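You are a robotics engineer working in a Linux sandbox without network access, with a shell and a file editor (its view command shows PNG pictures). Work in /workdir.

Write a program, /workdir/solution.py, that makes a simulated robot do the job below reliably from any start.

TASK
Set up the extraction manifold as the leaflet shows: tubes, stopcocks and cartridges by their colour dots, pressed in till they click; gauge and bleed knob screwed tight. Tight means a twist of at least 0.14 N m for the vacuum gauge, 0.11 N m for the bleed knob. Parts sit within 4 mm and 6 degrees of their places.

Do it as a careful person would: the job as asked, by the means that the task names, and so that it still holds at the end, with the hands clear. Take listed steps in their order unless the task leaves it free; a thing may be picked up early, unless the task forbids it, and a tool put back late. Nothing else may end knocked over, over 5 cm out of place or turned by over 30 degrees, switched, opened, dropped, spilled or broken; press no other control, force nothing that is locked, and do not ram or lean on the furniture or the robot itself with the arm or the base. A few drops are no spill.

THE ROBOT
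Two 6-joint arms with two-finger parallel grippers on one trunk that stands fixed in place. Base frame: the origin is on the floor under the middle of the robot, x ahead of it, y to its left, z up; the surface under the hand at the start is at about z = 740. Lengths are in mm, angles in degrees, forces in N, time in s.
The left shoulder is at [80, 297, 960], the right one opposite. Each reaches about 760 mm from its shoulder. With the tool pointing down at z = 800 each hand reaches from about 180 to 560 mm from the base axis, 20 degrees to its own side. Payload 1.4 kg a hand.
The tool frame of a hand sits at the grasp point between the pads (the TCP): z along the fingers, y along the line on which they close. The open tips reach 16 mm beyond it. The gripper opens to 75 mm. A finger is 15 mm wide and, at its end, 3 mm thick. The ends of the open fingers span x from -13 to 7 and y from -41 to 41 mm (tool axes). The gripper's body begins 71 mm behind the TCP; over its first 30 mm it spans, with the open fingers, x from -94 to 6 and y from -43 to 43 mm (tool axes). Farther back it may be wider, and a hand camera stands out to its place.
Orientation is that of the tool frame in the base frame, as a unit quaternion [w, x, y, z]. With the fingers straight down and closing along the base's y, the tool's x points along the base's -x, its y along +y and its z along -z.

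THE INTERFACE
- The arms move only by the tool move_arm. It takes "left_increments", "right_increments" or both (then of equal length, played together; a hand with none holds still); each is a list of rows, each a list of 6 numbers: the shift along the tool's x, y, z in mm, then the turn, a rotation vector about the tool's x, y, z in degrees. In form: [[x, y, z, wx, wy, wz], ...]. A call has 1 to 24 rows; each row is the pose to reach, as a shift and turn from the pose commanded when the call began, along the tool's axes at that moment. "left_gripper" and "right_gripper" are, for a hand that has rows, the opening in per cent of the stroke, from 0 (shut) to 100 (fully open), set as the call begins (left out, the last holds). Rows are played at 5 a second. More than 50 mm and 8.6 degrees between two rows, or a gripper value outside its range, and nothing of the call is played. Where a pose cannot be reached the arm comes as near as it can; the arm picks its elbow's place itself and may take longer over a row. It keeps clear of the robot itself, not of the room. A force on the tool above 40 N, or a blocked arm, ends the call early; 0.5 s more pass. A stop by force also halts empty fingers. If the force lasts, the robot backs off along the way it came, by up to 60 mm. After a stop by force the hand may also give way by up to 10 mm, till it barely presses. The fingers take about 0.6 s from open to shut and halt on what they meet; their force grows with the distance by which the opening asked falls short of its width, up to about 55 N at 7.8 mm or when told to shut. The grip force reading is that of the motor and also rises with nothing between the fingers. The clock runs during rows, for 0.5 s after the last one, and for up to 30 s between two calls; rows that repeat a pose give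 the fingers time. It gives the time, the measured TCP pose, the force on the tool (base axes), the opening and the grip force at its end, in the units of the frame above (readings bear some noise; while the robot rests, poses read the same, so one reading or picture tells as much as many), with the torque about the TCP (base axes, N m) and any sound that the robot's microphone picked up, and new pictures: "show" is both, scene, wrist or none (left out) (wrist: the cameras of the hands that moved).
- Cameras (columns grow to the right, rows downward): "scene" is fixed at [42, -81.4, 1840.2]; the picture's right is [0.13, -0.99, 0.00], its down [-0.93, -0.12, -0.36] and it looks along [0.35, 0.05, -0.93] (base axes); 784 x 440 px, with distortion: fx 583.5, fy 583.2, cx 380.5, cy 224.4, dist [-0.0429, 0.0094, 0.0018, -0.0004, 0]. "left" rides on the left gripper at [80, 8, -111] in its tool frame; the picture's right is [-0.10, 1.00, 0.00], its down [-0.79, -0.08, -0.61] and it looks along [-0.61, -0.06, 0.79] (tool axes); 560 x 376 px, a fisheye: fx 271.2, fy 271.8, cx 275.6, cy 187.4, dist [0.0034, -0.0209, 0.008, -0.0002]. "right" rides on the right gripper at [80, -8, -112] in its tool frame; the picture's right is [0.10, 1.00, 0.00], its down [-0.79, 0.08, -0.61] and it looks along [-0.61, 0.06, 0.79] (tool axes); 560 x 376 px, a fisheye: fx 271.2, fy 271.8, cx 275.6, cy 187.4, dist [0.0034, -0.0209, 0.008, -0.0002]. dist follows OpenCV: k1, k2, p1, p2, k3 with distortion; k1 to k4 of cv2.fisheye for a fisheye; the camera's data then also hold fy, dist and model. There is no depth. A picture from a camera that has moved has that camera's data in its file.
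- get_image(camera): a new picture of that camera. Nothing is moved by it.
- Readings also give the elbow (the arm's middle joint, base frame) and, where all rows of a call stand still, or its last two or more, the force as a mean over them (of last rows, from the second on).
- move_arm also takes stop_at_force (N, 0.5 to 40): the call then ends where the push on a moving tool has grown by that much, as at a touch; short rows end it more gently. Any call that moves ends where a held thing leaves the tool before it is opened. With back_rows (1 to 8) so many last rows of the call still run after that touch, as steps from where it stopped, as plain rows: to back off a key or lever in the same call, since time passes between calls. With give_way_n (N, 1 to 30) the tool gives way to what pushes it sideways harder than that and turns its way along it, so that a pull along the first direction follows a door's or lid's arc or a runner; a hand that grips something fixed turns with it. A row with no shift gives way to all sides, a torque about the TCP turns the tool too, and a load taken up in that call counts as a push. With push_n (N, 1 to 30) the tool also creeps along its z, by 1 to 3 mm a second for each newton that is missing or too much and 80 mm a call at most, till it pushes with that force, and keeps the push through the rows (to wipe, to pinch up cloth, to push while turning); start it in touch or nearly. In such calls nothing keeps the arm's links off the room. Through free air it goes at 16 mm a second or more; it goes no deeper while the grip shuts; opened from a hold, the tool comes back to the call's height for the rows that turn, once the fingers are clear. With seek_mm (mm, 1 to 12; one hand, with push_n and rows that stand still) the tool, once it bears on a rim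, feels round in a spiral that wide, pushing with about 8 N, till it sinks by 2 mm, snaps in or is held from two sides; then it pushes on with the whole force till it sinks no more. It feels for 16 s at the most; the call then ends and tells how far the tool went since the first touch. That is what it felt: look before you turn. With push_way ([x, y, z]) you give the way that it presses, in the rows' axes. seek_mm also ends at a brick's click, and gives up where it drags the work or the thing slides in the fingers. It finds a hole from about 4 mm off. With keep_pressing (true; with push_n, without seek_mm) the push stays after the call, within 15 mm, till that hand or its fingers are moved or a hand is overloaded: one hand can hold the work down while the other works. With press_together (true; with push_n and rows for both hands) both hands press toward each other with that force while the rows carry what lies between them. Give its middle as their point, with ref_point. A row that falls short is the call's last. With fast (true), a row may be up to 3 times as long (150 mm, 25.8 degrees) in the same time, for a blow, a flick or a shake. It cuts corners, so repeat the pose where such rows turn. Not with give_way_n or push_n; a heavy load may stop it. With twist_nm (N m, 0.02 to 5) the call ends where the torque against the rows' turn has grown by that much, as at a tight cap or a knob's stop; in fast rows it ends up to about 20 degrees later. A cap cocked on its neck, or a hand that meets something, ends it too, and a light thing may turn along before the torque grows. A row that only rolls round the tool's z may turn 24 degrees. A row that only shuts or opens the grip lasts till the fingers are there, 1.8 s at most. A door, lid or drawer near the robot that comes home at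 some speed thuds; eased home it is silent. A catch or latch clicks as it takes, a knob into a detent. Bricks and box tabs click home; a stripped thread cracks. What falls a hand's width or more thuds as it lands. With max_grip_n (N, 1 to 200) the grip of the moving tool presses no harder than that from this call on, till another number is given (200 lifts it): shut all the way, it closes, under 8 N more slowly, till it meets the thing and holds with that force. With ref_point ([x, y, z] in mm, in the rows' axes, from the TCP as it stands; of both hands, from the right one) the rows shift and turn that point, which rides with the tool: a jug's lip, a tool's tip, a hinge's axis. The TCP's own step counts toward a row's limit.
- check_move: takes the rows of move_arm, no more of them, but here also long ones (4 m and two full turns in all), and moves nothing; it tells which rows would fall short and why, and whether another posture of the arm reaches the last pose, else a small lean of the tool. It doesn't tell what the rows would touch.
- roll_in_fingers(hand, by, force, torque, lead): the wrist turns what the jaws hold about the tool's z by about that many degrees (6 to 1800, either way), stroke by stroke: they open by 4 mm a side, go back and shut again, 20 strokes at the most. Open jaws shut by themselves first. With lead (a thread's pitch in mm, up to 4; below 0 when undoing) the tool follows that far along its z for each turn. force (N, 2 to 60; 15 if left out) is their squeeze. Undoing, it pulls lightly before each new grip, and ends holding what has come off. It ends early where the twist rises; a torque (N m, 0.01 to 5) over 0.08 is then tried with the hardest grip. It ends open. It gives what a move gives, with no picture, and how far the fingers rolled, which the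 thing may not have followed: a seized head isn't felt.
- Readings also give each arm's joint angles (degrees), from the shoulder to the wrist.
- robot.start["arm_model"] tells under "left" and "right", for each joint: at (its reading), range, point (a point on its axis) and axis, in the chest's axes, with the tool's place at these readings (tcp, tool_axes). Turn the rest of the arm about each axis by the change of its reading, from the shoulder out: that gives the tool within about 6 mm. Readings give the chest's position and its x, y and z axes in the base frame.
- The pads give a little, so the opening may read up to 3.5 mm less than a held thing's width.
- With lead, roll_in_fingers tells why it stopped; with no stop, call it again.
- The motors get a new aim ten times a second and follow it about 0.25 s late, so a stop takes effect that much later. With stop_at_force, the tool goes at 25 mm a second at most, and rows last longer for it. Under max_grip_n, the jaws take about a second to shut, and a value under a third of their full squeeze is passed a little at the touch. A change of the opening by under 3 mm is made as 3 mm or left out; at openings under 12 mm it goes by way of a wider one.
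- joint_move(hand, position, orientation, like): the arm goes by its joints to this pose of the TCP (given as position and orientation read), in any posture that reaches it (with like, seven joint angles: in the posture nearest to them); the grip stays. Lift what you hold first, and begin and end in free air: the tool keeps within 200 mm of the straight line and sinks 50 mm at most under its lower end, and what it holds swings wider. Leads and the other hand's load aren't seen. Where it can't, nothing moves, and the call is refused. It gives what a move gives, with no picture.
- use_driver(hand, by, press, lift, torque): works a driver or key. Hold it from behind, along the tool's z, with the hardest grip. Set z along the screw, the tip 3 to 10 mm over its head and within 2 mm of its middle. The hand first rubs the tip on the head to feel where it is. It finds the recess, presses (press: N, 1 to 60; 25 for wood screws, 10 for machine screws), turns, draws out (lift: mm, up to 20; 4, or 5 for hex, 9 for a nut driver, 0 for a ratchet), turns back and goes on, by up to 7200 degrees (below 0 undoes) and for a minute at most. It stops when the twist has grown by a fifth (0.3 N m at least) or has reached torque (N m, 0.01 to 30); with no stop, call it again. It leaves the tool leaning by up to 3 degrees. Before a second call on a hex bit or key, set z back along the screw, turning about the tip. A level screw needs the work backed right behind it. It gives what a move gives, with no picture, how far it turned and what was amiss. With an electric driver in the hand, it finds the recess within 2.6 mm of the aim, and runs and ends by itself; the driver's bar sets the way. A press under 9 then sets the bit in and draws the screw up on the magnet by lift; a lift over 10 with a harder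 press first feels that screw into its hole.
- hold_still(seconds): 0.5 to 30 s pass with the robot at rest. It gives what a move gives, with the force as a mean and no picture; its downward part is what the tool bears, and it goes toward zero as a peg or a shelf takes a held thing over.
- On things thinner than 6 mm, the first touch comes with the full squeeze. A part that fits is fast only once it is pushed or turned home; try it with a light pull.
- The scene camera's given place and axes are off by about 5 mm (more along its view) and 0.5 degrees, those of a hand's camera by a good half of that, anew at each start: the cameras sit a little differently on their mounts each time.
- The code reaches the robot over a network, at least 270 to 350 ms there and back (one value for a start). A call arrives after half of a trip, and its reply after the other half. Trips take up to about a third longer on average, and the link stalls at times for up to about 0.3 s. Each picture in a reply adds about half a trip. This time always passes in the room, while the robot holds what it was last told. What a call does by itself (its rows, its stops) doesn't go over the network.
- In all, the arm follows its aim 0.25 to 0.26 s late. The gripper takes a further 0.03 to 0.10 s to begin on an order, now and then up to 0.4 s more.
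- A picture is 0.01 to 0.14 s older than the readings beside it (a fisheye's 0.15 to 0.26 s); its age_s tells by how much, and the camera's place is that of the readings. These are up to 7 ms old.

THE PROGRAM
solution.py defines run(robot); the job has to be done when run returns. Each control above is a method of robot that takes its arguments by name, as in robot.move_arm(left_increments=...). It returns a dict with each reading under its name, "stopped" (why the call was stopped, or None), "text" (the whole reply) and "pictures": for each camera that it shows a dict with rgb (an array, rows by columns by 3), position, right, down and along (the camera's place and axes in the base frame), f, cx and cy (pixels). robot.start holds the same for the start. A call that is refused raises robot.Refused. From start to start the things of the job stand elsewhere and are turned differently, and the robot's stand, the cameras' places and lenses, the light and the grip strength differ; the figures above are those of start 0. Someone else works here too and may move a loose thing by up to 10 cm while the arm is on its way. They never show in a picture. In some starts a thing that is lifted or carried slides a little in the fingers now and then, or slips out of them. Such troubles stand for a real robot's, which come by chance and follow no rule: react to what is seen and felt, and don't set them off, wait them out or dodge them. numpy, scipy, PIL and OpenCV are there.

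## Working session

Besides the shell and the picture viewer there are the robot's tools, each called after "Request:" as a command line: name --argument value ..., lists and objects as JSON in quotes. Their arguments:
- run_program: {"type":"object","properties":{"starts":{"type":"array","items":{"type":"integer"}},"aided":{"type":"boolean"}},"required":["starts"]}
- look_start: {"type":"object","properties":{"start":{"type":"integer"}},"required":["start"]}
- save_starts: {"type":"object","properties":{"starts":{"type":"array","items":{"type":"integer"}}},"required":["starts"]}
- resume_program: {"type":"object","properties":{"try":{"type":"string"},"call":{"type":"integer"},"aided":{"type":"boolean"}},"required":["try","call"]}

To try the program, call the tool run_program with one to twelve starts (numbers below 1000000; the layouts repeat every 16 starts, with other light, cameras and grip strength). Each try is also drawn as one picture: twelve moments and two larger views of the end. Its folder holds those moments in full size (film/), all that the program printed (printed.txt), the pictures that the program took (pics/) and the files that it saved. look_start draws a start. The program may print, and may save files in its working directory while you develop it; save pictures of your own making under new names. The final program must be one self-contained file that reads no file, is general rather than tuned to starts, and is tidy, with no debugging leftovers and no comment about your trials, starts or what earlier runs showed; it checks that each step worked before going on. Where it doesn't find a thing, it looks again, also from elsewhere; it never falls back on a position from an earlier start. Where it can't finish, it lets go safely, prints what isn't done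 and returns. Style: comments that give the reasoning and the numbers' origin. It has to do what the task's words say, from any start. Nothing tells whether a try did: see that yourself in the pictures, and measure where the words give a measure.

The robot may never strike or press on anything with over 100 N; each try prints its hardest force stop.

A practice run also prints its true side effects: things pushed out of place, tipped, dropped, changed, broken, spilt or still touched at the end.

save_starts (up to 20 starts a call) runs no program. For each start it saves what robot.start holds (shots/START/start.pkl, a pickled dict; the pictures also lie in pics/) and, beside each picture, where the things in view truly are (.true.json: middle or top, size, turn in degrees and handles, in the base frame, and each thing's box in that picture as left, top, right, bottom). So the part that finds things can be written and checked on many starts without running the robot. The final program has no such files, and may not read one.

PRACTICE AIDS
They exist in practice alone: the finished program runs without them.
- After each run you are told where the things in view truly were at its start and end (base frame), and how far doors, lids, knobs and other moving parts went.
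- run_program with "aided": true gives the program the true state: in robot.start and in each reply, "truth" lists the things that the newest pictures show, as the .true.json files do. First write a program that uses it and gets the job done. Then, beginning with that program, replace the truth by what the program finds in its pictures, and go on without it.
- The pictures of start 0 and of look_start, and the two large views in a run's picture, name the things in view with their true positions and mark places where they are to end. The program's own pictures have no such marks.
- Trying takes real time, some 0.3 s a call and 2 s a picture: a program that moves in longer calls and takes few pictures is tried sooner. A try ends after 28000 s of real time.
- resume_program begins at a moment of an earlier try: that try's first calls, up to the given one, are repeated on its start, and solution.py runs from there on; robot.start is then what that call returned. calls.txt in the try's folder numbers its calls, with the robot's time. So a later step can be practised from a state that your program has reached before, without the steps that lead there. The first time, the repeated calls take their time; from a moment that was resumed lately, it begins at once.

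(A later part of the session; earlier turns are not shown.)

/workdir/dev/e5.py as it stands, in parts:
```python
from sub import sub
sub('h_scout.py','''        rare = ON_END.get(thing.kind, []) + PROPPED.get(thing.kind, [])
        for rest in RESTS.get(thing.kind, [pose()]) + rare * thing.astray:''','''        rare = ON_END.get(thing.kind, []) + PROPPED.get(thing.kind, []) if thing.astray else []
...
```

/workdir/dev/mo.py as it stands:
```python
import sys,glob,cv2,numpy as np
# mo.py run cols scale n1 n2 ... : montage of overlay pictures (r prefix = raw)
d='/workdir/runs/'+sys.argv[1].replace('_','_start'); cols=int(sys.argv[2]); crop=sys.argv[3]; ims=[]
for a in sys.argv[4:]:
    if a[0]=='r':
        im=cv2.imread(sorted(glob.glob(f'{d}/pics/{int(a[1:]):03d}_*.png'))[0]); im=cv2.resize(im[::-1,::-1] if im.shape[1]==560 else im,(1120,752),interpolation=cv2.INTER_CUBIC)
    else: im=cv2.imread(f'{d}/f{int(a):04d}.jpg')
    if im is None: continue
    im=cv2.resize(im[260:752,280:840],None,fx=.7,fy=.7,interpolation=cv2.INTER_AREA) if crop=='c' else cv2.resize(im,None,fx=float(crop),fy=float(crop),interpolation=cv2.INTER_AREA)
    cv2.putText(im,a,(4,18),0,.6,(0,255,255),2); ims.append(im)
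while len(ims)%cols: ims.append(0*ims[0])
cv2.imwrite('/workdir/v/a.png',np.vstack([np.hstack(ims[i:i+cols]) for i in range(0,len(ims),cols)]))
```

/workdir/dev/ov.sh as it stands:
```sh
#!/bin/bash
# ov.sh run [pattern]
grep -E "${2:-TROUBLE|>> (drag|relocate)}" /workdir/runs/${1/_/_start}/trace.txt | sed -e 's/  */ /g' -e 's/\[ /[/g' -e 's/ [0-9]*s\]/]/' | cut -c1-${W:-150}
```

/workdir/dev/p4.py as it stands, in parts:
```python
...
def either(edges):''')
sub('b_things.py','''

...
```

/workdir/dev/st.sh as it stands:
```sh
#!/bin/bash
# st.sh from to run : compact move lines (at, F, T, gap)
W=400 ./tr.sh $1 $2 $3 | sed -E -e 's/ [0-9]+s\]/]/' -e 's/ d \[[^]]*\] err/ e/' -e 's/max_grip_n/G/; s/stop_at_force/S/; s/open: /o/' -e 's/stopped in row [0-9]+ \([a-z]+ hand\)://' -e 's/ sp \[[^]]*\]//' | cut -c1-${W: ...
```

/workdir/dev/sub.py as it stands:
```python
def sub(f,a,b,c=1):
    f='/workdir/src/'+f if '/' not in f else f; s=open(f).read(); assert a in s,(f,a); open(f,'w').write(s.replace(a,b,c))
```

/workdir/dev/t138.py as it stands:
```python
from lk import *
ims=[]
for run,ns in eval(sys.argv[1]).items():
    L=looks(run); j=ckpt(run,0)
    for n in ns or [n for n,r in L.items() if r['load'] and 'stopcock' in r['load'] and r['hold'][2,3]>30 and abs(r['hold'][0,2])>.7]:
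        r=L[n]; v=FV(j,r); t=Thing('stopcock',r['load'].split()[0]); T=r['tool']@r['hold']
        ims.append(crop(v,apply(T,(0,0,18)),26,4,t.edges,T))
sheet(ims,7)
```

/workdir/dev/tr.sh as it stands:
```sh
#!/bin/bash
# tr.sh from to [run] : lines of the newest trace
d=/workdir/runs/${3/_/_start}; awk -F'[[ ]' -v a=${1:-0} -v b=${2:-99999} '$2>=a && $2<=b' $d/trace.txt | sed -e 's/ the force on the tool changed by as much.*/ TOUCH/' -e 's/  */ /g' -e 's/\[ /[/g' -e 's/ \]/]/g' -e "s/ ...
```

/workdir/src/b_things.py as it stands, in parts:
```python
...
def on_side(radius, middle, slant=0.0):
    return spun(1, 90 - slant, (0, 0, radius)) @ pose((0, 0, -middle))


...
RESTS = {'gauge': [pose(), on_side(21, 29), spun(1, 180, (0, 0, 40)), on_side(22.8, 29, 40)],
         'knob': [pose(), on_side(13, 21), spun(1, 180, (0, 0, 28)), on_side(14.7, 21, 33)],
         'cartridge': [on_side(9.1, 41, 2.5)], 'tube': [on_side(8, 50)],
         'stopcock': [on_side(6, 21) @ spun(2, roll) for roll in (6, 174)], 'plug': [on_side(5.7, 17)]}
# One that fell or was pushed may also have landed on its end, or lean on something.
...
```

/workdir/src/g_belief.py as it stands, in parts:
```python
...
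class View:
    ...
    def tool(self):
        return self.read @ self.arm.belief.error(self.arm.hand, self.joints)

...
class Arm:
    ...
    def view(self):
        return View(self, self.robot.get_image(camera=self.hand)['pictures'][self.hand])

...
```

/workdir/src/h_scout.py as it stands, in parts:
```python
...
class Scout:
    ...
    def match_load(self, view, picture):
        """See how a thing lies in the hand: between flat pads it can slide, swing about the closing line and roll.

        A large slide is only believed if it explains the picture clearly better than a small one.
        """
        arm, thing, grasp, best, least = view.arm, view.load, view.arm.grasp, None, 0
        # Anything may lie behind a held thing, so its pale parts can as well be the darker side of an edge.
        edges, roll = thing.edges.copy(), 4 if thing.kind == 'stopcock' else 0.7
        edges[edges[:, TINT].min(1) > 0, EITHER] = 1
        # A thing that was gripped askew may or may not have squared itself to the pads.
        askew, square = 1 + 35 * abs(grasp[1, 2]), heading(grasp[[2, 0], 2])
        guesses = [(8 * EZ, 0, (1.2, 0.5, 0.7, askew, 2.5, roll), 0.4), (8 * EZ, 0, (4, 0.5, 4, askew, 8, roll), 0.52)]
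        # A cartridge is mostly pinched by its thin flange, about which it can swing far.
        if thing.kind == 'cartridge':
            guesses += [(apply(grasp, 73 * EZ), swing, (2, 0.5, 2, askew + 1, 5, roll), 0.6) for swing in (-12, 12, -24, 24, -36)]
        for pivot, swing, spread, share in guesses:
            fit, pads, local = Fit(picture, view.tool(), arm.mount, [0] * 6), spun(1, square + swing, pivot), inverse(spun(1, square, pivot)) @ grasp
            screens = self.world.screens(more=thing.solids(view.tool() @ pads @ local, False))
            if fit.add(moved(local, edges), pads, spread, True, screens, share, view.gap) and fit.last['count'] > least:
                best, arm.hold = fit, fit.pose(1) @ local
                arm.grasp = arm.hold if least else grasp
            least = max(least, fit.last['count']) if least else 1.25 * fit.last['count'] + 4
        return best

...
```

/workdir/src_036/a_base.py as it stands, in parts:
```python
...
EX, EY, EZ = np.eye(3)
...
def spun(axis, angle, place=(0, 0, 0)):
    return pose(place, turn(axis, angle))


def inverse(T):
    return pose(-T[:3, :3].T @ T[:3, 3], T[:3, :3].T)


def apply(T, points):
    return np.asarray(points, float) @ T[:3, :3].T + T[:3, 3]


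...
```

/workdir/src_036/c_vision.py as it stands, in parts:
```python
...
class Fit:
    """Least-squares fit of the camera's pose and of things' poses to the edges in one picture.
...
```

Request:
run_program --starts '[0,1,13,15,7,4]' --aided true

```text
start 0: the program ran to its end; ended at 1048 s after 457 calls; force stops 1, the hardest at 40 N; side effects: none; picture: runs/038_start0/film.png
truly, at the start (base frame, mm): manifold rack middle [443.0, -416.0, 794.0], turned -66.0 degrees; manifold lid middle [598.0, -369.0, 761.0], turned -98.0 degrees; red collection tube middle [439.0, 209.0, 794.0], turned -87.0 degrees; yellow collection tube middle [444.0, 126.0, 794.0], turned -87.0 degrees; green collection tube middle [434.0, 293.0, 794.0], turned -87.0 degrees; blue collection tube middle [441.0, 167.0, 794.0], turned -87.0 degrees; purple collection tube middle [436.0, 251.0, 794.0], turned -87.0 degrees; red stopcock middle [342.0, 162.0, 779.0], turned -87.0 degrees; red extraction cartridge middle [388.0, 248.0, 781.0], turned -87.0 degrees; yellow stopcock middle [335.0, 287.0, 779.0], turned -87.0 degrees; yellow extraction cartridge middle [393.0, 165.0, 781.0], turned -87.0 degrees; green stopcock middle [345.0, 120.0, 779.0], turned -87.0 degrees; green extraction cartridge middle [391.0, 206.0, 781.0], turned -87.0 degrees; blue stopcock middle [337.0, 245.0, 779.0], turned -87.0 degrees; blue extraction cartridge middle [396.0, 123.0, 781.0], turned -87.0 degrees; purple stopcock middle [340.0, 203.0, 779.0], turned -87.0 degrees
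truly, at the end (base frame, mm): manifold rack middle [443.0, -416.0, 794.0], turned -66.0 degrees; manifold lid middle [471.0, -85.0, 865.0], turned -85.0 degrees; red collection tube middle [439.0, 210.0, 794.0], turned -87.0 degrees; yellow collection tube middle [444.0, 126.0, 794.0], turned -87.0 degrees; green collection tube middle [434.0, 293.0, 794.0], turned -87.0 degrees; blue collection tube middle [441.0, 168.0, 794.0], turned -87.0 degrees; purple collection tube middle [436.0, 252.0, 794.0], turned -87.0 degrees; red stopcock middle [460.0, 4.0, 896.0], turned -85.0 degrees; red extraction cartridge middle [388.0, 249.0, 781.0], turned -87.0 degrees; yellow stopcock middle [335.0, 288.0, 779.0], turned -87.0 degrees; yellow extraction cartridge middle [393.0, 165.0, 781.0], turned -87.0 degrees; green stopcock middle [466.0, -67.0, 896.0], turned -86.0 degrees; green extraction cartridge middle [391.0, 207.0, 781.0], turned -87.0 degrees; blue stopcock middle [337.0, 246.0, 779.0], turned -87.0 degrees; blue extraction cartridge middle [396.0, 123.0, 781.0], turned -87.0 degrees; purple stopcock middle [473.0, -139.0, 896.0], turned -83.0 degrees
purple stopcock True  ; green stopcock True  ; red stopcock True  ; calls 458 real 1349s cpu 100s troubles 6

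start 1: the program ran to its end; ended at 869 s after 380 calls; force stops 0; side effects: none; picture: runs/038_start1/film.png
truly, at the start (base frame, mm): manifold rack middle [404.0, -276.0, 794.0], turned 4.0 degrees; manifold lid middle [564.0, -378.0, 761.0], turned -172.0 degrees; red collection tube middle [377.0, 203.0, 794.0], turned -95.0 degrees; yellow collection tube middle [369.0, 119.0, 794.0], turned -95.0 degrees; green collection tube middle [385.0, 286.0, 794.0], turned -95.0 degrees; blue collection tube middle [373.0, 161.0, 794.0], turned -95.0 degrees; purple collection tube middle [381.0, 245.0, 794.0], turned -95.0 degrees; red stopcock middle [275.0, 170.0, 779.0], turned -95.0 degrees; red extraction cartridge middle [334.0, 249.0, 781.0], turned -95.0 degrees; yellow stopcock middle [287.0, 296.0, 779.0], turned -95.0 degrees; yellow extraction cartridge middle [326.0, 166.0, 781.0], turned -95.0 degrees; green stopcock middle [271.0, 129.0, 779.0], turned -95.0 degrees; green extraction cartridge middle [330.0, 207.0, 781.0], turned -95.0 degrees; blue stopcock middle [283.0, 254.0, 779.0], turned -95.0 degrees; blue extraction cartridge middle [322.0, 124.0, 781.0], turned -95.0 degrees; purple stopcock middle [279.0, 212.0, 779.0], turned -95.0 degrees
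truly, at the end (base frame, mm): manifold rack middle [404.0, -276.0, 794.0], turned 4.0 degrees; manifold lid middle [406.0, -88.0, 865.0], turned -86.0 degrees; red collection tube middle [378.0, 202.0, 794.0], turned -95.0 degrees; yellow collection tube middle [370.0, 119.0, 794.0], turned -95.0 degrees; green collection tube middle [386.0, 286.0, 794.0], turned -95.0 degrees; blue collection tube middle [374.0, 161.0, 794.0], turned -95.0 degrees; purple collection tube middle [382.0, 244.0, 794.0], turned -95.0 degrees; red stopcock middle [397.0, 1.0, 896.0], turned -88.0 degrees; red extraction cartridge middle [334.0, 249.0, 781.0], turned -95.0 degrees; yellow stopcock middle [287.0, 295.0, 779.0], turned -95.0 degrees; yellow extraction cartridge middle [326.0, 165.0, 781.0], turned -95.0 degrees; green stopcock middle [402.0, -70.0, 896.0], turned -88.0 degrees; green extraction cartridge middle [330.0, 207.0, 781.0], turned -95.0 degrees; blue stopcock middle [283.0, 254.0, 779.0], turned -95.0 degrees; blue extraction cartridge middle [322.0, 123.0, 781.0], turned -95.0 degrees; purple stopcock middle [297.0, 146.0, 775.0], turned 115.0 degrees
purple stopcock False no hand gets at the purple stopcock ; green stopcock True  ; red stopcock True  ; calls 381 real 1193s cpu 100s troubles 5

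start 13: the program ran to its end; ended at 1028 s after 483 calls; force stops 0; side effects: none; picture: runs/038_start13/film.png
truly, at the start (base frame, mm): manifold rack middle [407.0, -270.0, 794.0], turned -80.0 degrees; manifold lid middle [566.0, -225.0, 761.0], turned -110.0 degrees; red collection tube middle [461.0, 364.0, 794.0], turned -88.0 degrees; yellow collection tube middle [464.0, 280.0, 794.0], turned -88.0 degrees; green collection tube middle [457.0, 448.0, 794.0], turned -88.0 degrees; blue collection tube middle [462.0, 322.0, 794.0], turned -88.0 degrees; purple collection tube middle [459.0, 406.0, 794.0], turned -88.0 degrees; red stopcock middle [363.0, 318.0, 779.0], turned -88.0 degrees; red extraction cartridge middle [411.0, 404.0, 781.0], turned -88.0 degrees; yellow stopcock middle [358.0, 444.0, 779.0], turned -88.0 degrees; yellow extraction cartridge middle [414.0, 320.0, 781.0], turned -88.0 degrees; green stopcock middle [365.0, 276.0, 779.0], turned -88.0 degrees; green extraction cartridge middle [413.0, 362.0, 781.0], turned -88.0 degrees; blue stopcock middle [360.0, 402.0, 779.0], turned -88.0 degrees; blue extraction cartridge middle [416.0, 278.0, 781.0], turned -88.0 degrees; purple stopcock middle [361.0, 360.0, 779.0], turned -88.0 degrees
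truly, at the end (base frame, mm): manifold rack middle [407.0, -270.0, 794.0], turned -80.0 degrees; manifold lid middle [460.0, 71.0, 865.0], turned -84.0 degrees; red collection tube middle [460.0, 364.0, 794.0], turned -87.0 degrees; yellow collection tube middle [464.0, 280.0, 794.0], turned -87.0 degrees; green collection tube middle [456.0, 447.0, 794.0], turned -87.0 degrees; blue collection tube middle [462.0, 322.0, 794.0], turned -87.0 degrees; purple collection tube middle [458.0, 405.0, 794.0], turned -87.0 degrees; red stopcock middle [447.0, 160.0, 896.0], turned -84.0 degrees; red extraction cartridge middle [410.0, 403.0, 781.0], turned -87.0 degrees; yellow extraction cartridge middle [414.0, 319.0, 781.0], turned -87.0 degrees; green stopcock middle [455.0, 88.0, 896.0], turned -83.0 degrees; green extraction cartridge middle [412.0, 361.0, 781.0], turned -87.0 degrees; blue extraction cartridge middle [416.0, 277.0, 781.0], turned -87.0 degrees; purple stopcock middle [462.0, 17.0, 896.0], turned -83.0 degrees; purple extraction cartridge middle [428.0, 520.0, 749.0], turned 170.0 degrees; blanking stopper middle [370.0, 234.0, 775.0], turned -89.0 degrees
purple stopcock True  ; green stopcock True  ; red stopcock True  ; calls 484 real 1438s cpu 108s troubles 8

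start 15: the program ran to its end; ended at 1260 s after 626 calls; force stops 0; side effects: none; picture: runs/038_start15/film.png
truly, at the start (base frame, mm): manifold rack middle [344.0, -433.0, 794.0], turned 95.0 degrees; manifold lid middle [517.0, -518.0, 761.0], turned 87.0 degrees; red collection tube middle [335.0, 123.0, 794.0], turned -122.0 degrees; yellow collection tube middle [290.0, 52.0, 794.0], turned -122.0 degrees; green collection tube middle [379.0, 194.0, 794.0], turned -122.0 degrees; blue collection tube middle [312.0, 88.0, 794.0], turned -122.0 degrees; purple collection tube middle [357.0, 159.0, 794.0], turned -122.0 degrees; red stopcock middle [228.0, 141.0, 779.0], turned -122.0 degrees; red extraction cartridge middle [316.0, 184.0, 781.0], turned -122.0 degrees; yellow stopcock middle [295.0, 247.0, 779.0], turned -122.0 degrees; yellow extraction cartridge middle [272.0, 113.0, 781.0], turned -122.0 degrees; green stopcock middle [206.0, 105.0, 779.0], turned -122.0 degrees; green extraction cartridge middle [294.0, 149.0, 781.0], turned -122.0 degrees; blue stopcock middle [273.0, 212.0, 779.0], turned -122.0 degrees; blue extraction cartridge middle [249.0, 78.0, 781.0], turned -122.0 degrees; purple stopcock middle [251.0, 176.0, 779.0], turned -122.0 degrees
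truly, at the end (base frame, mm): manifold rack middle [344.0, -433.0, 794.0], turned 95.0 degrees; manifold lid middle [392.0, -179.0, 865.0], turned -92.0 degrees; red collection tube middle [343.0, 87.0, 794.0], turned -120.0 degrees; yellow collection tube middle [302.0, 13.0, 794.0], turned -120.0 degrees; green collection tube middle [385.0, 160.0, 794.0], turned -119.0 degrees; blue collection tube middle [322.0, 50.0, 794.0], turned -120.0 degrees; purple collection tube middle [364.0, 123.0, 794.0], turned -119.0 degrees; red stopcock middle [264.0, -59.0, 745.0], turned 28.0 degrees; red extraction cartridge middle [322.0, 147.0, 781.0], turned -120.0 degrees; yellow stopcock middle [298.0, 208.0, 779.0], turned -119.0 degrees; yellow extraction cartridge middle [280.0, 74.0, 781.0], turned -120.0 degrees; green stopcock middle [389.0, -161.0, 896.0], turned -95.0 degrees; green extraction cartridge middle [301.0, 111.0, 781.0], turned -120.0 degrees; blue stopcock middle [277.0, 172.0, 779.0], turned -119.0 degrees; blue extraction cartridge middle [259.0, 37.0, 781.0], turned -120.0 degrees; purple stopcock middle [387.0, -233.0, 896.0], turned -91.0 degrees
purple stopcock True  ; green stopcock True  ; red stopcock False no hand gets at the red stopcock ; calls 627 real 1732s cpu 140s troubles 8

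start 7: the program ran to its end; ended at 1116 s after 492 calls; force stops 0; side effects: none; picture: runs/038_start7/film.png
truly, at the start (base frame, mm): manifold rack middle [265.0, -474.0, 794.0], turned 167.0 degrees; manifold lid middle [463.0, -386.0, 761.0], turned -85.0 degrees; red collection tube middle [376.0, 185.0, 794.0], turned -117.0 degrees; yellow collection tube middle [338.0, 110.0, 794.0], turned -117.0 degrees; green collection tube middle [414.0, 260.0, 794.0], turned -117.0 degrees; blue collection tube middle [357.0, 147.0, 794.0], turned -117.0 degrees; purple collection tube middle [395.0, 222.0, 794.0], turned -117.0 degrees; red stopcock middle [268.0, 192.0, 779.0], turned -117.0 degrees; red extraction cartridge middle [352.0, 244.0, 781.0], turned -117.0 degrees; yellow stopcock middle [325.0, 305.0, 779.0], turned -117.0 degrees; yellow extraction cartridge middle [314.0, 169.0, 781.0], turned -117.0 degrees; green stopcock middle [250.0, 155.0, 779.0], turned -117.0 degrees; green extraction cartridge middle [333.0, 206.0, 781.0], turned -117.0 degrees; blue stopcock middle [306.0, 267.0, 779.0], turned -117.0 degrees; blue extraction cartridge middle [295.0, 131.0, 781.0], turned -117.0 degrees; purple stopcock middle [287.0, 230.0, 779.0], turned -117.0 degrees
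truly, at the end (base frame, mm): manifold rack middle [265.0, -474.0, 794.0], turned 167.0 degrees; manifold lid middle [415.0, -121.0, 865.0], turned -92.0 degrees; red collection tube middle [374.0, 185.0, 794.0], turned -116.0 degrees; yellow collection tube middle [337.0, 110.0, 794.0], turned -116.0 degrees; green collection tube middle [412.0, 260.0, 794.0], turned -116.0 degrees; blue collection tube middle [356.0, 147.0, 794.0], turned -116.0 degrees; purple collection tube middle [388.0, 221.0, 794.0], turned -116.0 degrees; red stopcock middle [415.0, -31.0, 896.0], turned -93.0 degrees; red extraction cartridge middle [350.0, 244.0, 781.0], turned -116.0 degrees; yellow stopcock middle [323.0, 304.0, 779.0], turned -116.0 degrees; yellow extraction cartridge middle [291.0, 194.0, 779.0], turned 59.0 degrees; green stopcock middle [338.0, -53.0, 751.0], turned -84.0 degrees; green extraction cartridge middle [331.0, 206.0, 781.0], turned -116.0 degrees; blue stopcock middle [304.0, 267.0, 779.0], turned -116.0 degrees; blue extraction cartridge middle [292.0, 129.0, 781.0], turned -106.0 degrees; purple stopcock middle [291.0, 232.0, 775.0], turned 12.0 degrees
purple stopcock False no hand gets at the purple stopcock ; green stopcock False no hand gets at the green stopcock ; red stopcock True  ; calls 493 real 1541s cpu 109s troubles 8

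start 4: the program ran to its end; ended at 1344 s after 578 calls; force stops 0; side effects: none; picture: runs/038_start4/film.png
truly, at the start (base frame, mm): manifold rack middle [405.0, -302.0, 794.0], turned -91.0 degrees; manifold lid middle [579.0, -323.0, 761.0], turned 62.0 degrees; red collection tube middle [465.0, 335.0, 794.0], turned -81.0 degrees; yellow collection tube middle [478.0, 252.0, 794.0], turned -81.0 degrees; green collection tube middle [452.0, 418.0, 794.0], turned -81.0 degrees; blue collection tube middle [471.0, 294.0, 794.0], turned -81.0 degrees; purple collection tube middle [458.0, 377.0, 794.0], turned -81.0 degrees; red stopcock middle [373.0, 278.0, 779.0], turned -81.0 degrees; red extraction cartridge middle [411.0, 369.0, 781.0], turned -81.0 degrees; yellow stopcock middle [354.0, 403.0, 779.0], turned -81.0 degrees; yellow extraction cartridge middle [424.0, 286.0, 781.0], turned -81.0 degrees; green stopcock middle [380.0, 237.0, 779.0], turned -81.0 degrees; green extraction cartridge middle [417.0, 328.0, 781.0], turned -81.0 degrees; blue stopcock middle [360.0, 361.0, 779.0], turned -81.0 degrees; blue extraction cartridge middle [430.0, 245.0, 781.0], turned -81.0 degrees; purple stopcock middle [367.0, 320.0, 779.0], turned -81.0 degrees
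truly, at the end (base frame, mm): manifold rack middle [405.0, -302.0, 794.0], turned -91.0 degrees; manifold lid middle [508.0, 5.0, 865.0], turned -91.0 degrees; red collection tube middle [465.0, 335.0, 794.0], turned -81.0 degrees; yellow collection tube middle [478.0, 252.0, 794.0], turned -81.0 degrees; green collection tube middle [452.0, 418.0, 794.0], turned -81.0 degrees; blue collection tube middle [471.0, 294.0, 794.0], turned -81.0 degrees; purple collection tube middle [458.0, 377.0, 794.0], turned -81.0 degrees; red stopcock middle [506.0, 95.0, 896.0], turned -88.0 degrees; yellow extraction cartridge middle [424.0, 286.0, 781.0], turned -81.0 degrees; green stopcock middle [505.0, 23.0, 896.0], turned -90.0 degrees; blue extraction cartridge middle [430.0, 245.0, 781.0], turned -81.0 degrees; purple stopcock middle [504.0, -49.0, 896.0], turned -91.0 degrees; purple extraction cartridge middle [650.0, 440.0, 749.0], turned -119.0 degrees; blanking stopper middle [389.0, 196.0, 775.0], turned -81.0 degrees; vacuum gauge middle [300.0, -291.0, 760.0], turned 119.0 degrees; bleed knob middle [549.0, -160.0, 755.0], turned -96.0 degrees
purple stopcock True  ; green stopcock True  ; red stopcock True  ; calls 579 real 1654s cpu 111s troubles 6
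```

```bash
cd /workdir/dev; for r in 038_0 038_7 038_15; do echo == $r; W=120 ./ov.sh $r ">> (seize|put|drag)|TROUBLE|DRILL|found .*(stopcock|tray)|max_grip_n': 25" | sed -e 's/stopcock/sc/g' -e 's/\] [lr] 1 d.*/] FETCH/'; done
```

```text
== 038_0
[46] found tray in 22 213 0.84 [398.1 179.1 740. ] [-0. 0. 1.] -87.1
[60] >> drag lid@bench[599.1 -373.7 739.3]
[73] >> seize lid@bench[581.3 -320.7 739.8] right lean-10 tilt0 h40
[80] >> put lid@tank[0. 0. 104.]
[93] >> seize purple sc@tray[-21. -48. 22.] right lean30 tilt0 h29
[101] >> put purple sc@lid[54. 0. 35.]
[104] DRILL drop purple sc [389.8 -68.9 877.4]
[106] TROUBLE the purple sc slipped out
[108] found purple sc in 108 50 0.94 [309.1 -62.1 746. ] [0.7 -0.7 0. ] 46.4
[108] >> seize purple sc@bench[309. -62.1 745.9] right lean90 tilt0 h31
[119] found purple sc in 119 43 0.78 [309.8 -61.2 746. ] [0.7 -0.7 0. ] 45.6
[119] TROUBLE the purple sc was not seen where it had been
[119] >> seize purple sc@bench[309.7 -61.4 745.9] right lean90 tilt0 h31
[131] TROUBLE the fingers missed the purple sc
[145] found purple sc in 145 39 0.76 [312.1 -55.6 746. ] [0.8 -0.6 0. ] 50.0
[145] >> seize purple sc@bench[312.7 -55.1 745.8] right lean90 tilt0 h31
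[153] >> put purple sc@bench[365.5 -476.8 746. ]
[169] found purple sc in 169 45 0.88 [365.8 -477.1 746. ] [-0.5 -0.9 -0. ] -27.7
[169] >> seize purple sc@bench[366.2 -477. 745.9] right lean55 tilt0 h31
[177] >> put purple sc@tray[-21. -48. 22.]
[200] >> seize purple sc@tray[-21. -48. 22.] left lean45 tilt0 h29
[210] >> put purple sc@lid[54. 0. 35.]
[230] >> seize green sc@tray[63. -48. 22.] right lean20 tilt0 h29
[241] >> put green sc@lid[-18. 0. 35.]
[242] DRILL drop green sc [361.6 45.4 888.4]
[244] TROUBLE the green sc slipped out
[255] found green sc in 255 42 0.81 [275.3 73.2 746. ] [0.6 -0.8 0. ] 39.5
[255] >> seize green sc@bench[275.7 73.4 745.8] right lean90 tilt0 h35
[263] >> put green sc@bench[365.5 -476.8 746. ]
[277] found green sc in 277 41 0.8 [365.3 -476.9 746. ] [-0.5 -0.9 0. ] -29.6
[277] >> seize green sc@bench[365.4 -476.9 746. ] right lean55 tilt0 h31
[285] >> put green sc@tray[63. -48. 22.]
[312] >> seize green sc@tray[63. -48. 22.] right lean20 tilt0 h29
[318] >> put green sc@lid[-18. 0. 35.]
[343] >> seize red sc@tray[21. -48. 22.] left lean20 tilt0 h29
[353] >> put red sc@lid[-90. 0. 35.]
[355] DRILL drop red sc [441.7 62.9 905.9]
[357] TROUBLE the red sc slipped out
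[368] found red sc in 361 30 0.77 [334. -37. 746.] [-0.1 1. 0. ] -173.0
[368] >> seize red sc@bench[334. -36.3 746.3] right lean90 tilt0 h35
[375] >> put red sc@bench[355. -474. 746.]
[389] found red sc in 389 44 0.85 [358.2 -474.5 741.5] [-0.2 -0.9 0.3] 44.6
[389] >> seize red sc@bench[358.1 -474.4 741.4] right lean35 tilt0 h32
[395] found red sc in 393 41 0.79 [356.9 -473.7 743. ] [-0.2 -0.9 0.4] 42.6
[395] TROUBLE the red sc was not seen where it had been
[395] >> seize red sc@bench[357.2 -473.7 742.9] right lean35 tilt0 h32
[402] >> put red sc@tray[63. -48. 22.]
[428] >> seize red sc@tray[63. -48. 22.] right lean20 tilt0 h29
[434] >> put red sc@lid[-90. 0. 35.]
== 038_7
[45] found tray in 5 222 0.85 [309.3 181.7 740. ] [-0. 0. 1.] -117.0
[52] >> seize lid@bench[448.1 -392.1 739.2] right lean0 tilt0 h39
[60] >> put lid@tank[0. 0. 104.]
[75] >> seize purple sc@tray[-21. -48. 22.] left lean15 tilt0 h29
[83] >> put purple sc@tray[-21. -48. 22.]
[93] >> seize purple sc@tray[-21. -48. 22.] right lean25 tilt0 h29
[103] >> put purple sc@lid[54. 0. 35.]
[105] DRILL drop purple sc [278.6 127. 846.9]
[107] TROUBLE the purple sc slipped out
[113] found purple sc in 113 39 0.83 [268. 142.3 773.7] [-0.8 -0.5 0.1] -34.0
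[119] FETCH
[130] found purple sc in 130 48 0.92 [454.4 142.6 746. ] [-0.7 -0.8 0. ] -40.7
[130] >> seize purple sc@bench[454.5 142.7 745.9] left lean90 tilt0 h35
[138] >> put purple sc@bench[434.5 116.8 746. ]
[153] found purple sc in 153 49 0.89 [433.9 116.2 746. ] [0.5 0.9 0. ] 148.5
[153] >> seize purple sc@bench[434. 116.2 746. ] left lean55 tilt0 h31
[161] >> put purple sc@tray[-21. -48. 22.]
[217] found purple sc in 217 44 0.88 [282.5 248.4 775.7] [-0. -1. 0.1] 32.6
[217] >> seize purple sc@bench[283.1 249.4 774.7] left lean100 tilt0 h35
[229] >> put purple sc@bench[404.5 311.8 746. ]
[245] found purple sc in 245 46 0.84 [409.1 313.3 736.9] [0.3 0.9 0.3] -126.0
[245] >> seize purple sc@bench[409.8 313.2 736.1] left lean45 tilt0 h35
[247] TROUBLE the purple sc is not quite where it seemed
[247] >> seize purple sc@bench[405.6 312.4 741.6] left lean45 tilt0 h35
[254] >> put purple sc@tray[-21. -48. 22.]
[296] found purple sc in 296 37 0.84 [283.7 246.4 775.1] [0. -1. 0.1] 28.4
[312] found purple sc in 310 41 0.76 [286.2 246.6 774.2] [-0. -1. 0.] -0.6
[312] TROUBLE the purple sc was not seen where it had been
[312] TROUBLE no hand gets at the purple sc
[312] >> seize green sc@tray[63. -48. 22.] right lean15 tilt0 h29
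[321] >> put green sc@lid[-18. 0. 35.]
[324] DRILL drop green sc [364.1 -70. 927.2]
[326] TROUBLE the green sc slipped out
[334] found green sc in 334 35 0.8 [311. -61. 746.] [1. 0.1 0. ] 96.1
[334] TROUBLE no hand gets at the green sc
[334] >> seize red sc@tray[21. -48. 22.] left lean15 tilt0 h29
[341] >> put red sc@lid[-90. 0. 35.]
[343] DRILL drop red sc [320.1 136.2 863.2]
[345] TROUBLE the red sc slipped out
[360] found red sc in 360 52 0.93 [314.8 139.7 775.1] [-1. -0. 0.] -112.3
[368] FETCH
[382] found red sc in 382 43 0.81 [426.8 103.5 746. ] [0.7 0.7 0. ] 136.9
[382] >> seize red sc@bench[427.2 103.7 745.9] left lean90 tilt0 h35
[389] >> put red sc@bench[419.5 86.8 746. ]
[404] found red sc in 404 42 0.82 [421.8 86.7 746. ] [0.5 0.9 0. ] 148.4
[404] >> seize red sc@bench[421.8 86.7 746. ] left lean55 tilt0 h31
[412] >> put red sc@tray[21. -48. 22.]
[435] >> seize red sc@tray[21. -48. 22.] left lean15 tilt0 h29
[446] >> put red sc@lid[-90. 0. 35.]
[449] TROUBLE the red sc lies badly in the hand
[449] >> put red sc@tray[63. -48. 22.]
[462] >> seize red sc@tray[63. -48. 22.] right lean15 tilt0 h29
[473] >> put red sc@lid[-90. 0. 35.]
== 038_15
[45] found tray in 27 221 0.94 [284.4 135.3 740. ] [0. -0. 1.] -122.1
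[59] >> seize lid@bench[519.7 -513. 739.3] right lean10 tilt0 h40
[67] >> put lid@tank[0. 0. 104.]
[80] >> seize purple sc@tray[-21. -48. 22.] right lean15 tilt0 h29
[88] >> put purple sc@lid[54. 0. 35.]
[90] DRILL drop purple sc [272.2 152.7 846.2]
[92] TROUBLE the purple sc slipped out
[100] found purple sc in 100 41 0.91 [275.5 161.4 775.2] [-0.2 1. 0. ] -149.2
[110] FETCH
[126] found purple sc in 126 44 0.88 [452.3 -391.9 746. ] [0.3 -1. 0. ] 17.6
[126] >> seize purple sc@bench[452.6 -391.4 745.6] right lean90 tilt0 h35
[134] >> put purple sc@bench[336.8 -10.5 746. ]
[156] found purple sc in 156 49 0.86 [336.1 -10.1 746. ] [0.9 0.5 0. ] 120.9
[156] >> seize purple sc@bench[336.1 -10.2 746. ] left lean55 tilt0 h31
[168] found purple sc in 162 41 0.76 [382.4 42.7 746. ] [0.9 0.5 -0. ] 119.6
[168] TROUBLE the purple sc was not seen where it had been
[168] >> seize purple sc@bench[382.8 42.5 745.8] left lean55 tilt0 h31
[179] TROUBLE the fingers missed the purple sc
[184] found purple sc in 184 43 0.78 [346.4 36.5 740.1] [0.9 -0.2 0.3] 157.0
[184] >> seize purple sc@bench[346.4 36.6 740. ] left lean60 tilt0 h35
[192] >> put purple sc@tray[-21. -48. 22.]
[275] TROUBLE the purple sc does not go in
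[276] >> put purple sc@tray[-21. -48. 22.]
[357] TROUBLE the purple sc does not go in
[357] >> put purple sc@bench[404.5 266.8 746. ]
[372] >> seize purple sc@bench[405.7 268.3 746. ] left lean90 tilt0 h35
[380] >> put purple sc@bench[404.5 251.8 746. ]
[393] found purple sc in 393 50 0.91 [404.1 258.4 746. ] [0.5 0.9 0. ] 149.6
[393] >> seize purple sc@bench[404.7 257.2 746. ] left lean90 tilt0 h35
[400] >> put purple sc@bench[404.5 251.8 746. ]
[413] found purple sc in 411 48 0.86 [404.3 249.4 746. ] [0.5 0.9 0. ] 150.8
[413] >> seize purple sc@bench[405.6 250.2 745.9] left lean55 tilt0 h31
[421] >> put purple sc@tray[-21. -48. 22.]
[442] >> seize purple sc@tray[-21. -48. 22.] right lean20 tilt0 h29
[448] >> put purple sc@lid[54. 0. 35.]
[471] >> seize green sc@tray[63. -48. 22.] right lean15 tilt0 h29
[479] >> put green sc@lid[-18. 0. 35.]
[481] DRILL drop green sc [337.4 -58.8 911.4]
[483] TROUBLE the green sc slipped out
[494] found green sc in 488 46 0.78 [321. -35.4 746. ] [-0.1 -1. -0. ] -7.1
[505] FETCH
[518] found green sc in 518 38 0.79 [457.5 262.6 746. ] [0.7 -0.7 -0. ] 47.2
[518] >> seize green sc@bench[457.2 262.9 746. ] left lean100 tilt0 h35
[525] >> put green sc@bench[404.5 288.2 746. ]
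[542] found green sc in 542 51 0.91 [403.9 289.3 746. ] [0.5 -0.9 0. ] 31.1
[542] >> seize green sc@bench[403.8 289.4 746. ] left lean55 tilt0 h31
[553] >> put green sc@tray[-21. -48. 22.]
[573] >> seize green sc@tray[-21. -48. 22.] right lean15 tilt0 h29
[579] >> put green sc@lid[-18. 0. 35.]
[601] >> seize red sc@tray[21. -48. 22.] right lean15 tilt0 h29
[609] >> put red sc@lid[-90. 0. 35.]
[612] DRILL drop red sc [372.6 -39.6 924.5]
[614] TROUBLE the red sc slipped out
[626] found red sc in 626 39 0.81 [263.6 -39.4 734.9] [0.5 -0.8 0.3] -49.9
[626] TROUBLE no hand gets at the red sc
```

```bash
cd /workdir/dev; for r in 038_0 038_7 038_15; do echo == $r; W=260 ./ov.sh $r "^\[(389|395|245|184|626|334|168) .*TRUTH" | sed -e 's/stopcock/sc/g'; done; W=200 ./ov.sh 038_0 "40 N|above 40|force" | grep -v stop_at | head -3; W=150 ./st.sh 164 186 038_7;  python t138.py "{'038_7':(),'038_0':()}"
```

```text
== 038_0
[389] TRUTH [{'name': 'red sc', 'centre': [352.0, -487.0, 751.0], 'size': [12.0, 22.0, 35.0], 'yaw': -178.0, 'tilt': 90, 'foot_top_z': [740.0, 762.0]}] believed [356.4 -500. 749. ]
[395] TRUTH [{'name': 'red sc', 'centre': [352.0, -487.0, 751.0], 'size': [12.0, 22.0, 35.0], 'yaw': -178.0, 'tilt': 90, 'foot_top_z': [740.0, 762.0]}] believed [355.2 -499.2 751. ]
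== 038_7
[245] TRUTH [{'name': 'purple sc', 'centre': [414.0, 334.0, 745.0], 'size': [12.0, 22.0, 35.0], 'yaw': 160.0, 'tilt': 88, 'foot_top_z': [737.0, 753.0]}] believed [413.7 338.5 744.2]
[334] TRUTH [{'name': 'green sc', 'centre': [338.0, -53.0, 751.0], 'size': [12.0, 22.0, 35.0], 'yaw': -84.0, 'tilt': 90, 'foot_top_z': [740.0, 762.0]}] believed [337.8 -61.9 745.6]
== 038_15
[168] TRUTH [{'name': 'purple sc', 'centre': [395.0, 49.0, 745.0], 'size': [12.0, 22.0, 35.0], 'yaw': 129.0, 'tilt': 88, 'foot_top_z': [737.0, 753.0]}] believed [403.9 59.1 745.4]
[184] TRUTH [{'name': 'purple sc', 'centre': [362.0, 31.0, 745.0], 'size': [12.0, 22.0, 35.0], 'yaw': 82.0, 'tilt': 88, 'foot_top_z': [737.0, 753.0]}] believed [372.2 35.1 747.1]
[626] TRUTH [{'name': 'red sc', 'centre': [264.0, -59.0, 745.0], 'size': [12.0, 22.0, 35.0], 'yaw': 28.0, 'tilt': 88, 'foot_top_z': [737.0, 753.0]}] believed [271.9 -61.8 745. ]
[130] r 1 d [2.4 4.1 4.4] err [3.4 3.6 4.9] 1.6 at [330. -85.6 764.5] F [0.2 0.2 0. ] T [0 2 -4] gap 0.0 {'max_grip_n': 200, 'open': 0.0} stopped in row 1 (right hand): the force on the tool passed it
[164] l 23 e [-1.5 0.8 0.1] 0.5 at [288.3 239.4 845.] F [0.3 -0.8 -0.9] T [0 3 -1] gap 10.6 
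[165] l 11 e [-0.4 -0.1 1.7] 0.3 at [281.7 237.7 833.6] F [-0.5 0.3 0.] T [1 0 -3] gap 10.6 
[166] look l d [-0.1 0.3 -0.1 -0.2 0. -0.] tray:361/70 lid:13/93 HELD [-0.2 -0. -0.3 0. -0.6 -0.3] 10 0.56
[167] l 4 e [-0.6 -1.3 0.6] 0.4 at [281.8 236.4 822.9] F [0.9 0.2 0.7] T [-1 3 -1] gap 10.6 
[168] look l d [-0.1 0.1 -0.2 -0. -0. -0.] tray:340/70 HELD [-0.1 -0.1 0. -0.2 -1. -0.4] 12 0.67
[169] l 4 e [-0.3 0.3 -0.7] 0.3 at [282.2 238. 814.9] F [-0.5 0.7 0.1] T [-1 2 4] gap 10.6 {S: 8}
[170] l 1 e [0.4 0.1 0.8] 0.4 at [282.8 237.8 813.8] F [-0.7 0.9 0.6] T [0 2 -1] gap 10.6 {S: 8}
[170] offset [0.5 0.3 11.8]
[171] l 8 e [0.3 -1.8 12.8] 0.3 at [282.9 236.9 810.8] F [-0.1 0.8 -1.] T [-4 1 -1] gap 10.6 {S: 6}  TOUCH
[172] l 7 e [0.7 -9.3 11.4] 4.2 at [283.1 228.5 809.4] F [0.9 1.3 -0.6] T [0 4 -3] gap 10.1 {S: 11}  TOUCH
[172] offset [0.7 -12.1 8.4]
[172] offset [0.7 -12.1 8.4]
[173] l 3 e [1. -5.7 -1.8] 2.8 at [284.1 222.8 821.2] F [0.3 -0.5 -0.7] T [-2 -2 -2] gap 10.1 
[174] l 7 e [-0.1 0. 0.1] 0.6 at [282.1 236.7 822.1] F [1.4 1.8 -0.2] T [1 -3 -1] gap 10.1 
[175] look l d [0.2 0. -0.3 -0. 0. -0.] tray:336/69 HELD [0.1 0. 0.1 -0. 0.3 0.3] 15 0.79
[176] l 4 e [-0.5 -0.1 0.5] 0.5 at [281.9 237.7 815.8] F [-0.5 -0.7 1.] T [0 3 -1] gap 10.1 {S: 8}
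[177] l 2 e [0.2 1.2 -1.1] 0.1 at [282.7 239. 811.7] F [-1. -1.1 0.2] T [1 0 -1] gap 10.1 {S: 8}
[177] offset [0.1 1.1 10.]
[178] l 1 e [0.8 0.8 -0.3] 0.2 at [283.3 238.6 812.] F [0.6 0.8 -0.6] T [1 -3 4] gap 10.1 {S: 8}
[178] offset [0.8 0.7 10.3]
[179] l 1 e [0.7 -1.4 0.5] 0.4 at [283.1 236.5 812.2] F [0.5 1. -0.6] T [-1 -1 -2] gap 10.1 {S: 8}
[179] offset [0.9 -1.3 10.5]
[180] l 8 e [0.1 -1.9 12.3] 0.6 at [282.5 236.1 810.1] F [1.6 0.4 -1.2] T [-1 -2 0] gap 10.1 {S: 6}  TOUCH
[181] l 7 e [0.2 -4.5 11.2] 2.2 at [282.7 233.5 809.] F [0. 0.2 -0.2] T [-2 -3 -2] gap 10.1 {S: 11}  TOUCH
[181] offset [0.2 -5.8 7.7]
[181] offset [0.2 -5.8 7.7]
[182] l 3 e [1.1 -0.9 -1.8] 1.0 at [283.8 232.5 821.5] F [-0.2 1.2 0.2] T [1 -1 1] gap 10.1 
[183] l 3 e [0.2 -1. 0.8] 0.4 at [282.7 236.9 822.5] F [1.5 2.3 -1.] T [1 0 5] gap 10.1 
[184] look l d [-0.3 -0.3 0.7 0.1 -0. 0.] tray:347/71 lid:12/92 HELD [0.2 -0.3 0.3 -0.3 -0.6 -1.7] 10 0.53
[185] l 4 e [-0.5 0.6 -0.4] 0.3 at [282.1 237.1 814.8] F [1.6 1.7 0.3] T [1 -1 -2] gap 10.1 {S: 8}
[186] l 2 e [0.1 0.4 0.1] 0.3 at [282.7 236.9 812.8] F [-0.7 0.1 0.4] T [-1 2 1] gap 10.1 {S: 8}
[186] offset [0.2 -1. 11.1]
```

View /workdir/v/a.png

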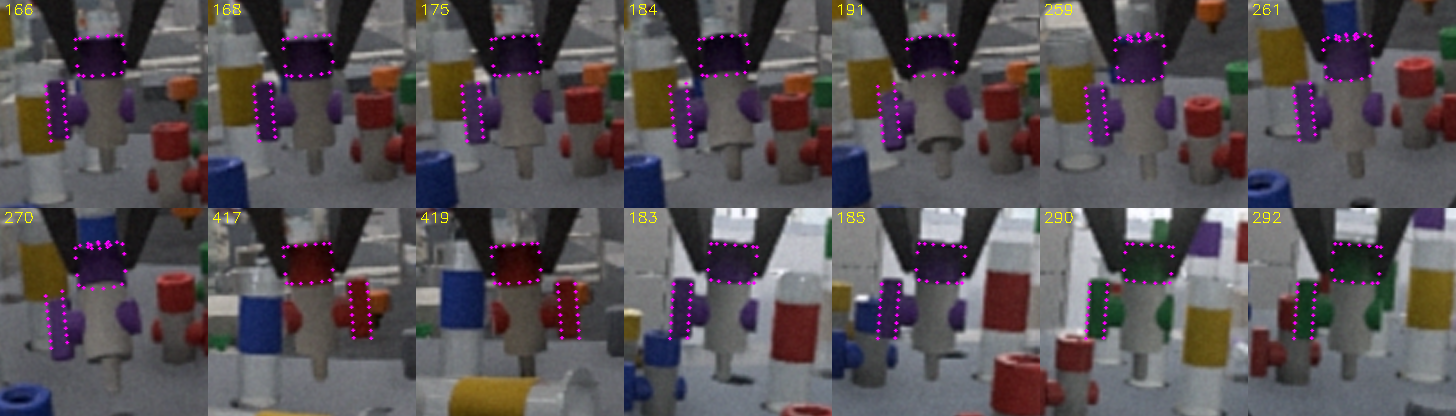

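```bash
cd /workdir/dev; python mo.py 038_7 2 0.62 166 168 417 259
```

```text
(no output)
```

View /workdir/v/a.png

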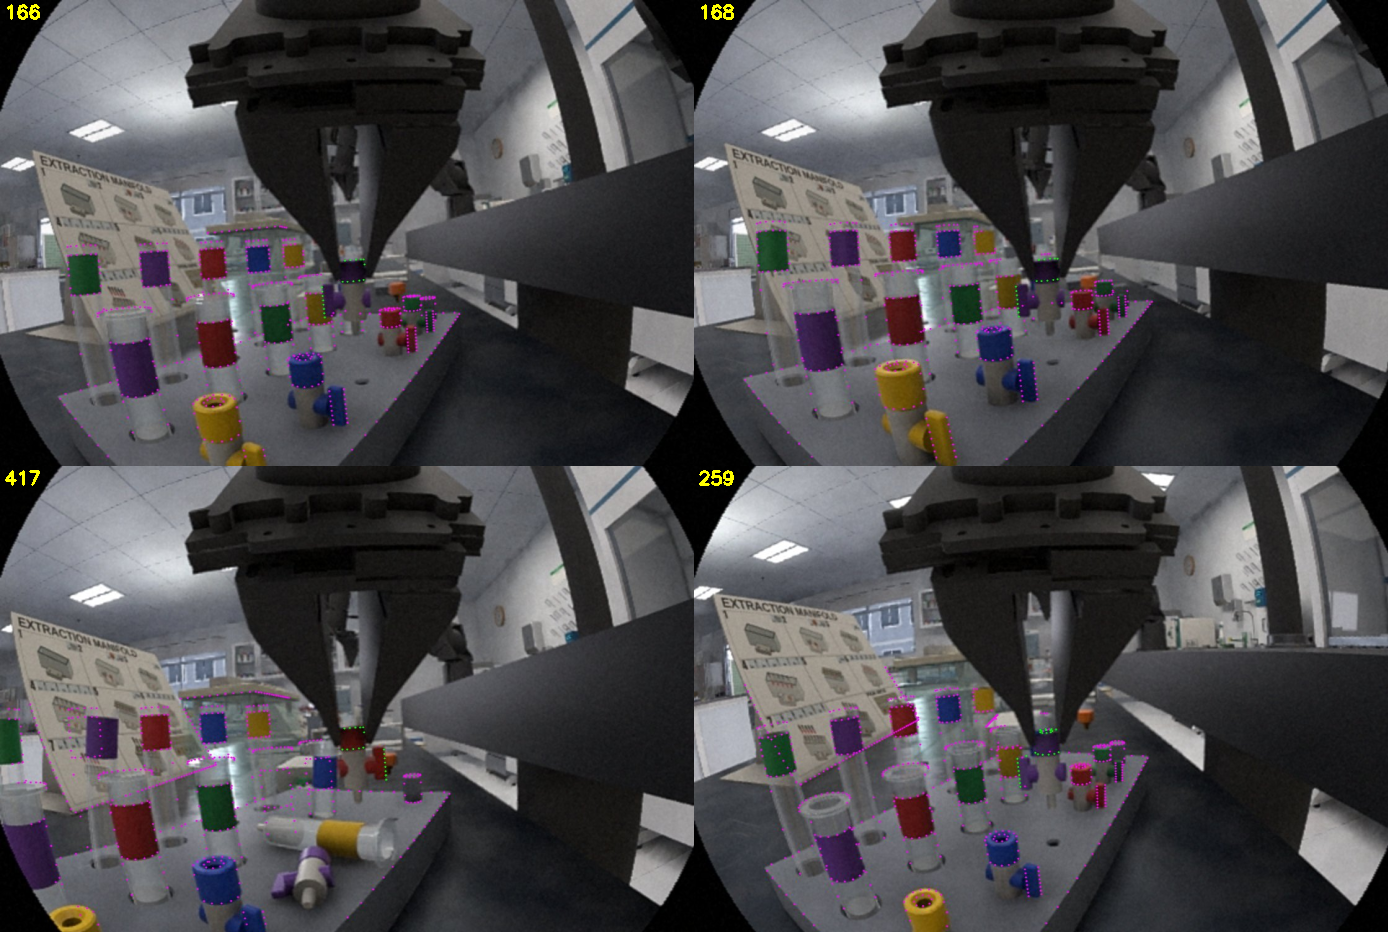

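```bash
cd /workdir/dev; cat > e7.py <<'E'
from sub import sub
sub('b_things.py',"""         'stopcock': [on_side(6, 21) @ spun(2, roll) for roll in (6, 174)], 'plug': [on_side(5.7, 17)]}""",
"""         'stopcock': [on_side(height, 21) @ spun(2, roll) for height, roll in ((6, 6), (6, 174), (7.4, -90))], 'plug': [on_side(5.7, 17)]}""")
sub('h_scout.py',"""            guesses += [(apply(grasp, 73 * EZ), swing, (2, 0.5, 2, askew + 1, 5, roll), 0.6) for swing in (-12, 12, -24, 24, -36)]
        for pivot, swing, spread, share in guesses:
            fit, pads, local = Fit(picture, view.tool(), arm.mount, [0] * 6), spun(1, square + swing, pivot), inverse(spun(1, square, pivot)) @ grasp
""","""            guesses += [(apply(grasp, 73 * EZ), swing, (2, 0.5, 2, askew + 1, 5, roll), 0.6) for swing in (-12, 12, -24, 24, -36)]
        for pivot, swing, spread, share in guesses:
            fit = Fit(picture, view.tool(), arm.mount, [0] * 6)
            pads, local = spun(1, square + swing, pivot), inverse(spun(1, square, pivot)) @ grasp
""")
E
python e7.py; python - <<'E'
from lib import *
print(apply(RESTS['stopcock'][2],(0,-14,17)))
E
./mk.sh x9.py; rm -rf ../src_039; cp -r ../src ../src_039
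```

```text
[-4.  -0.  21.4]
```

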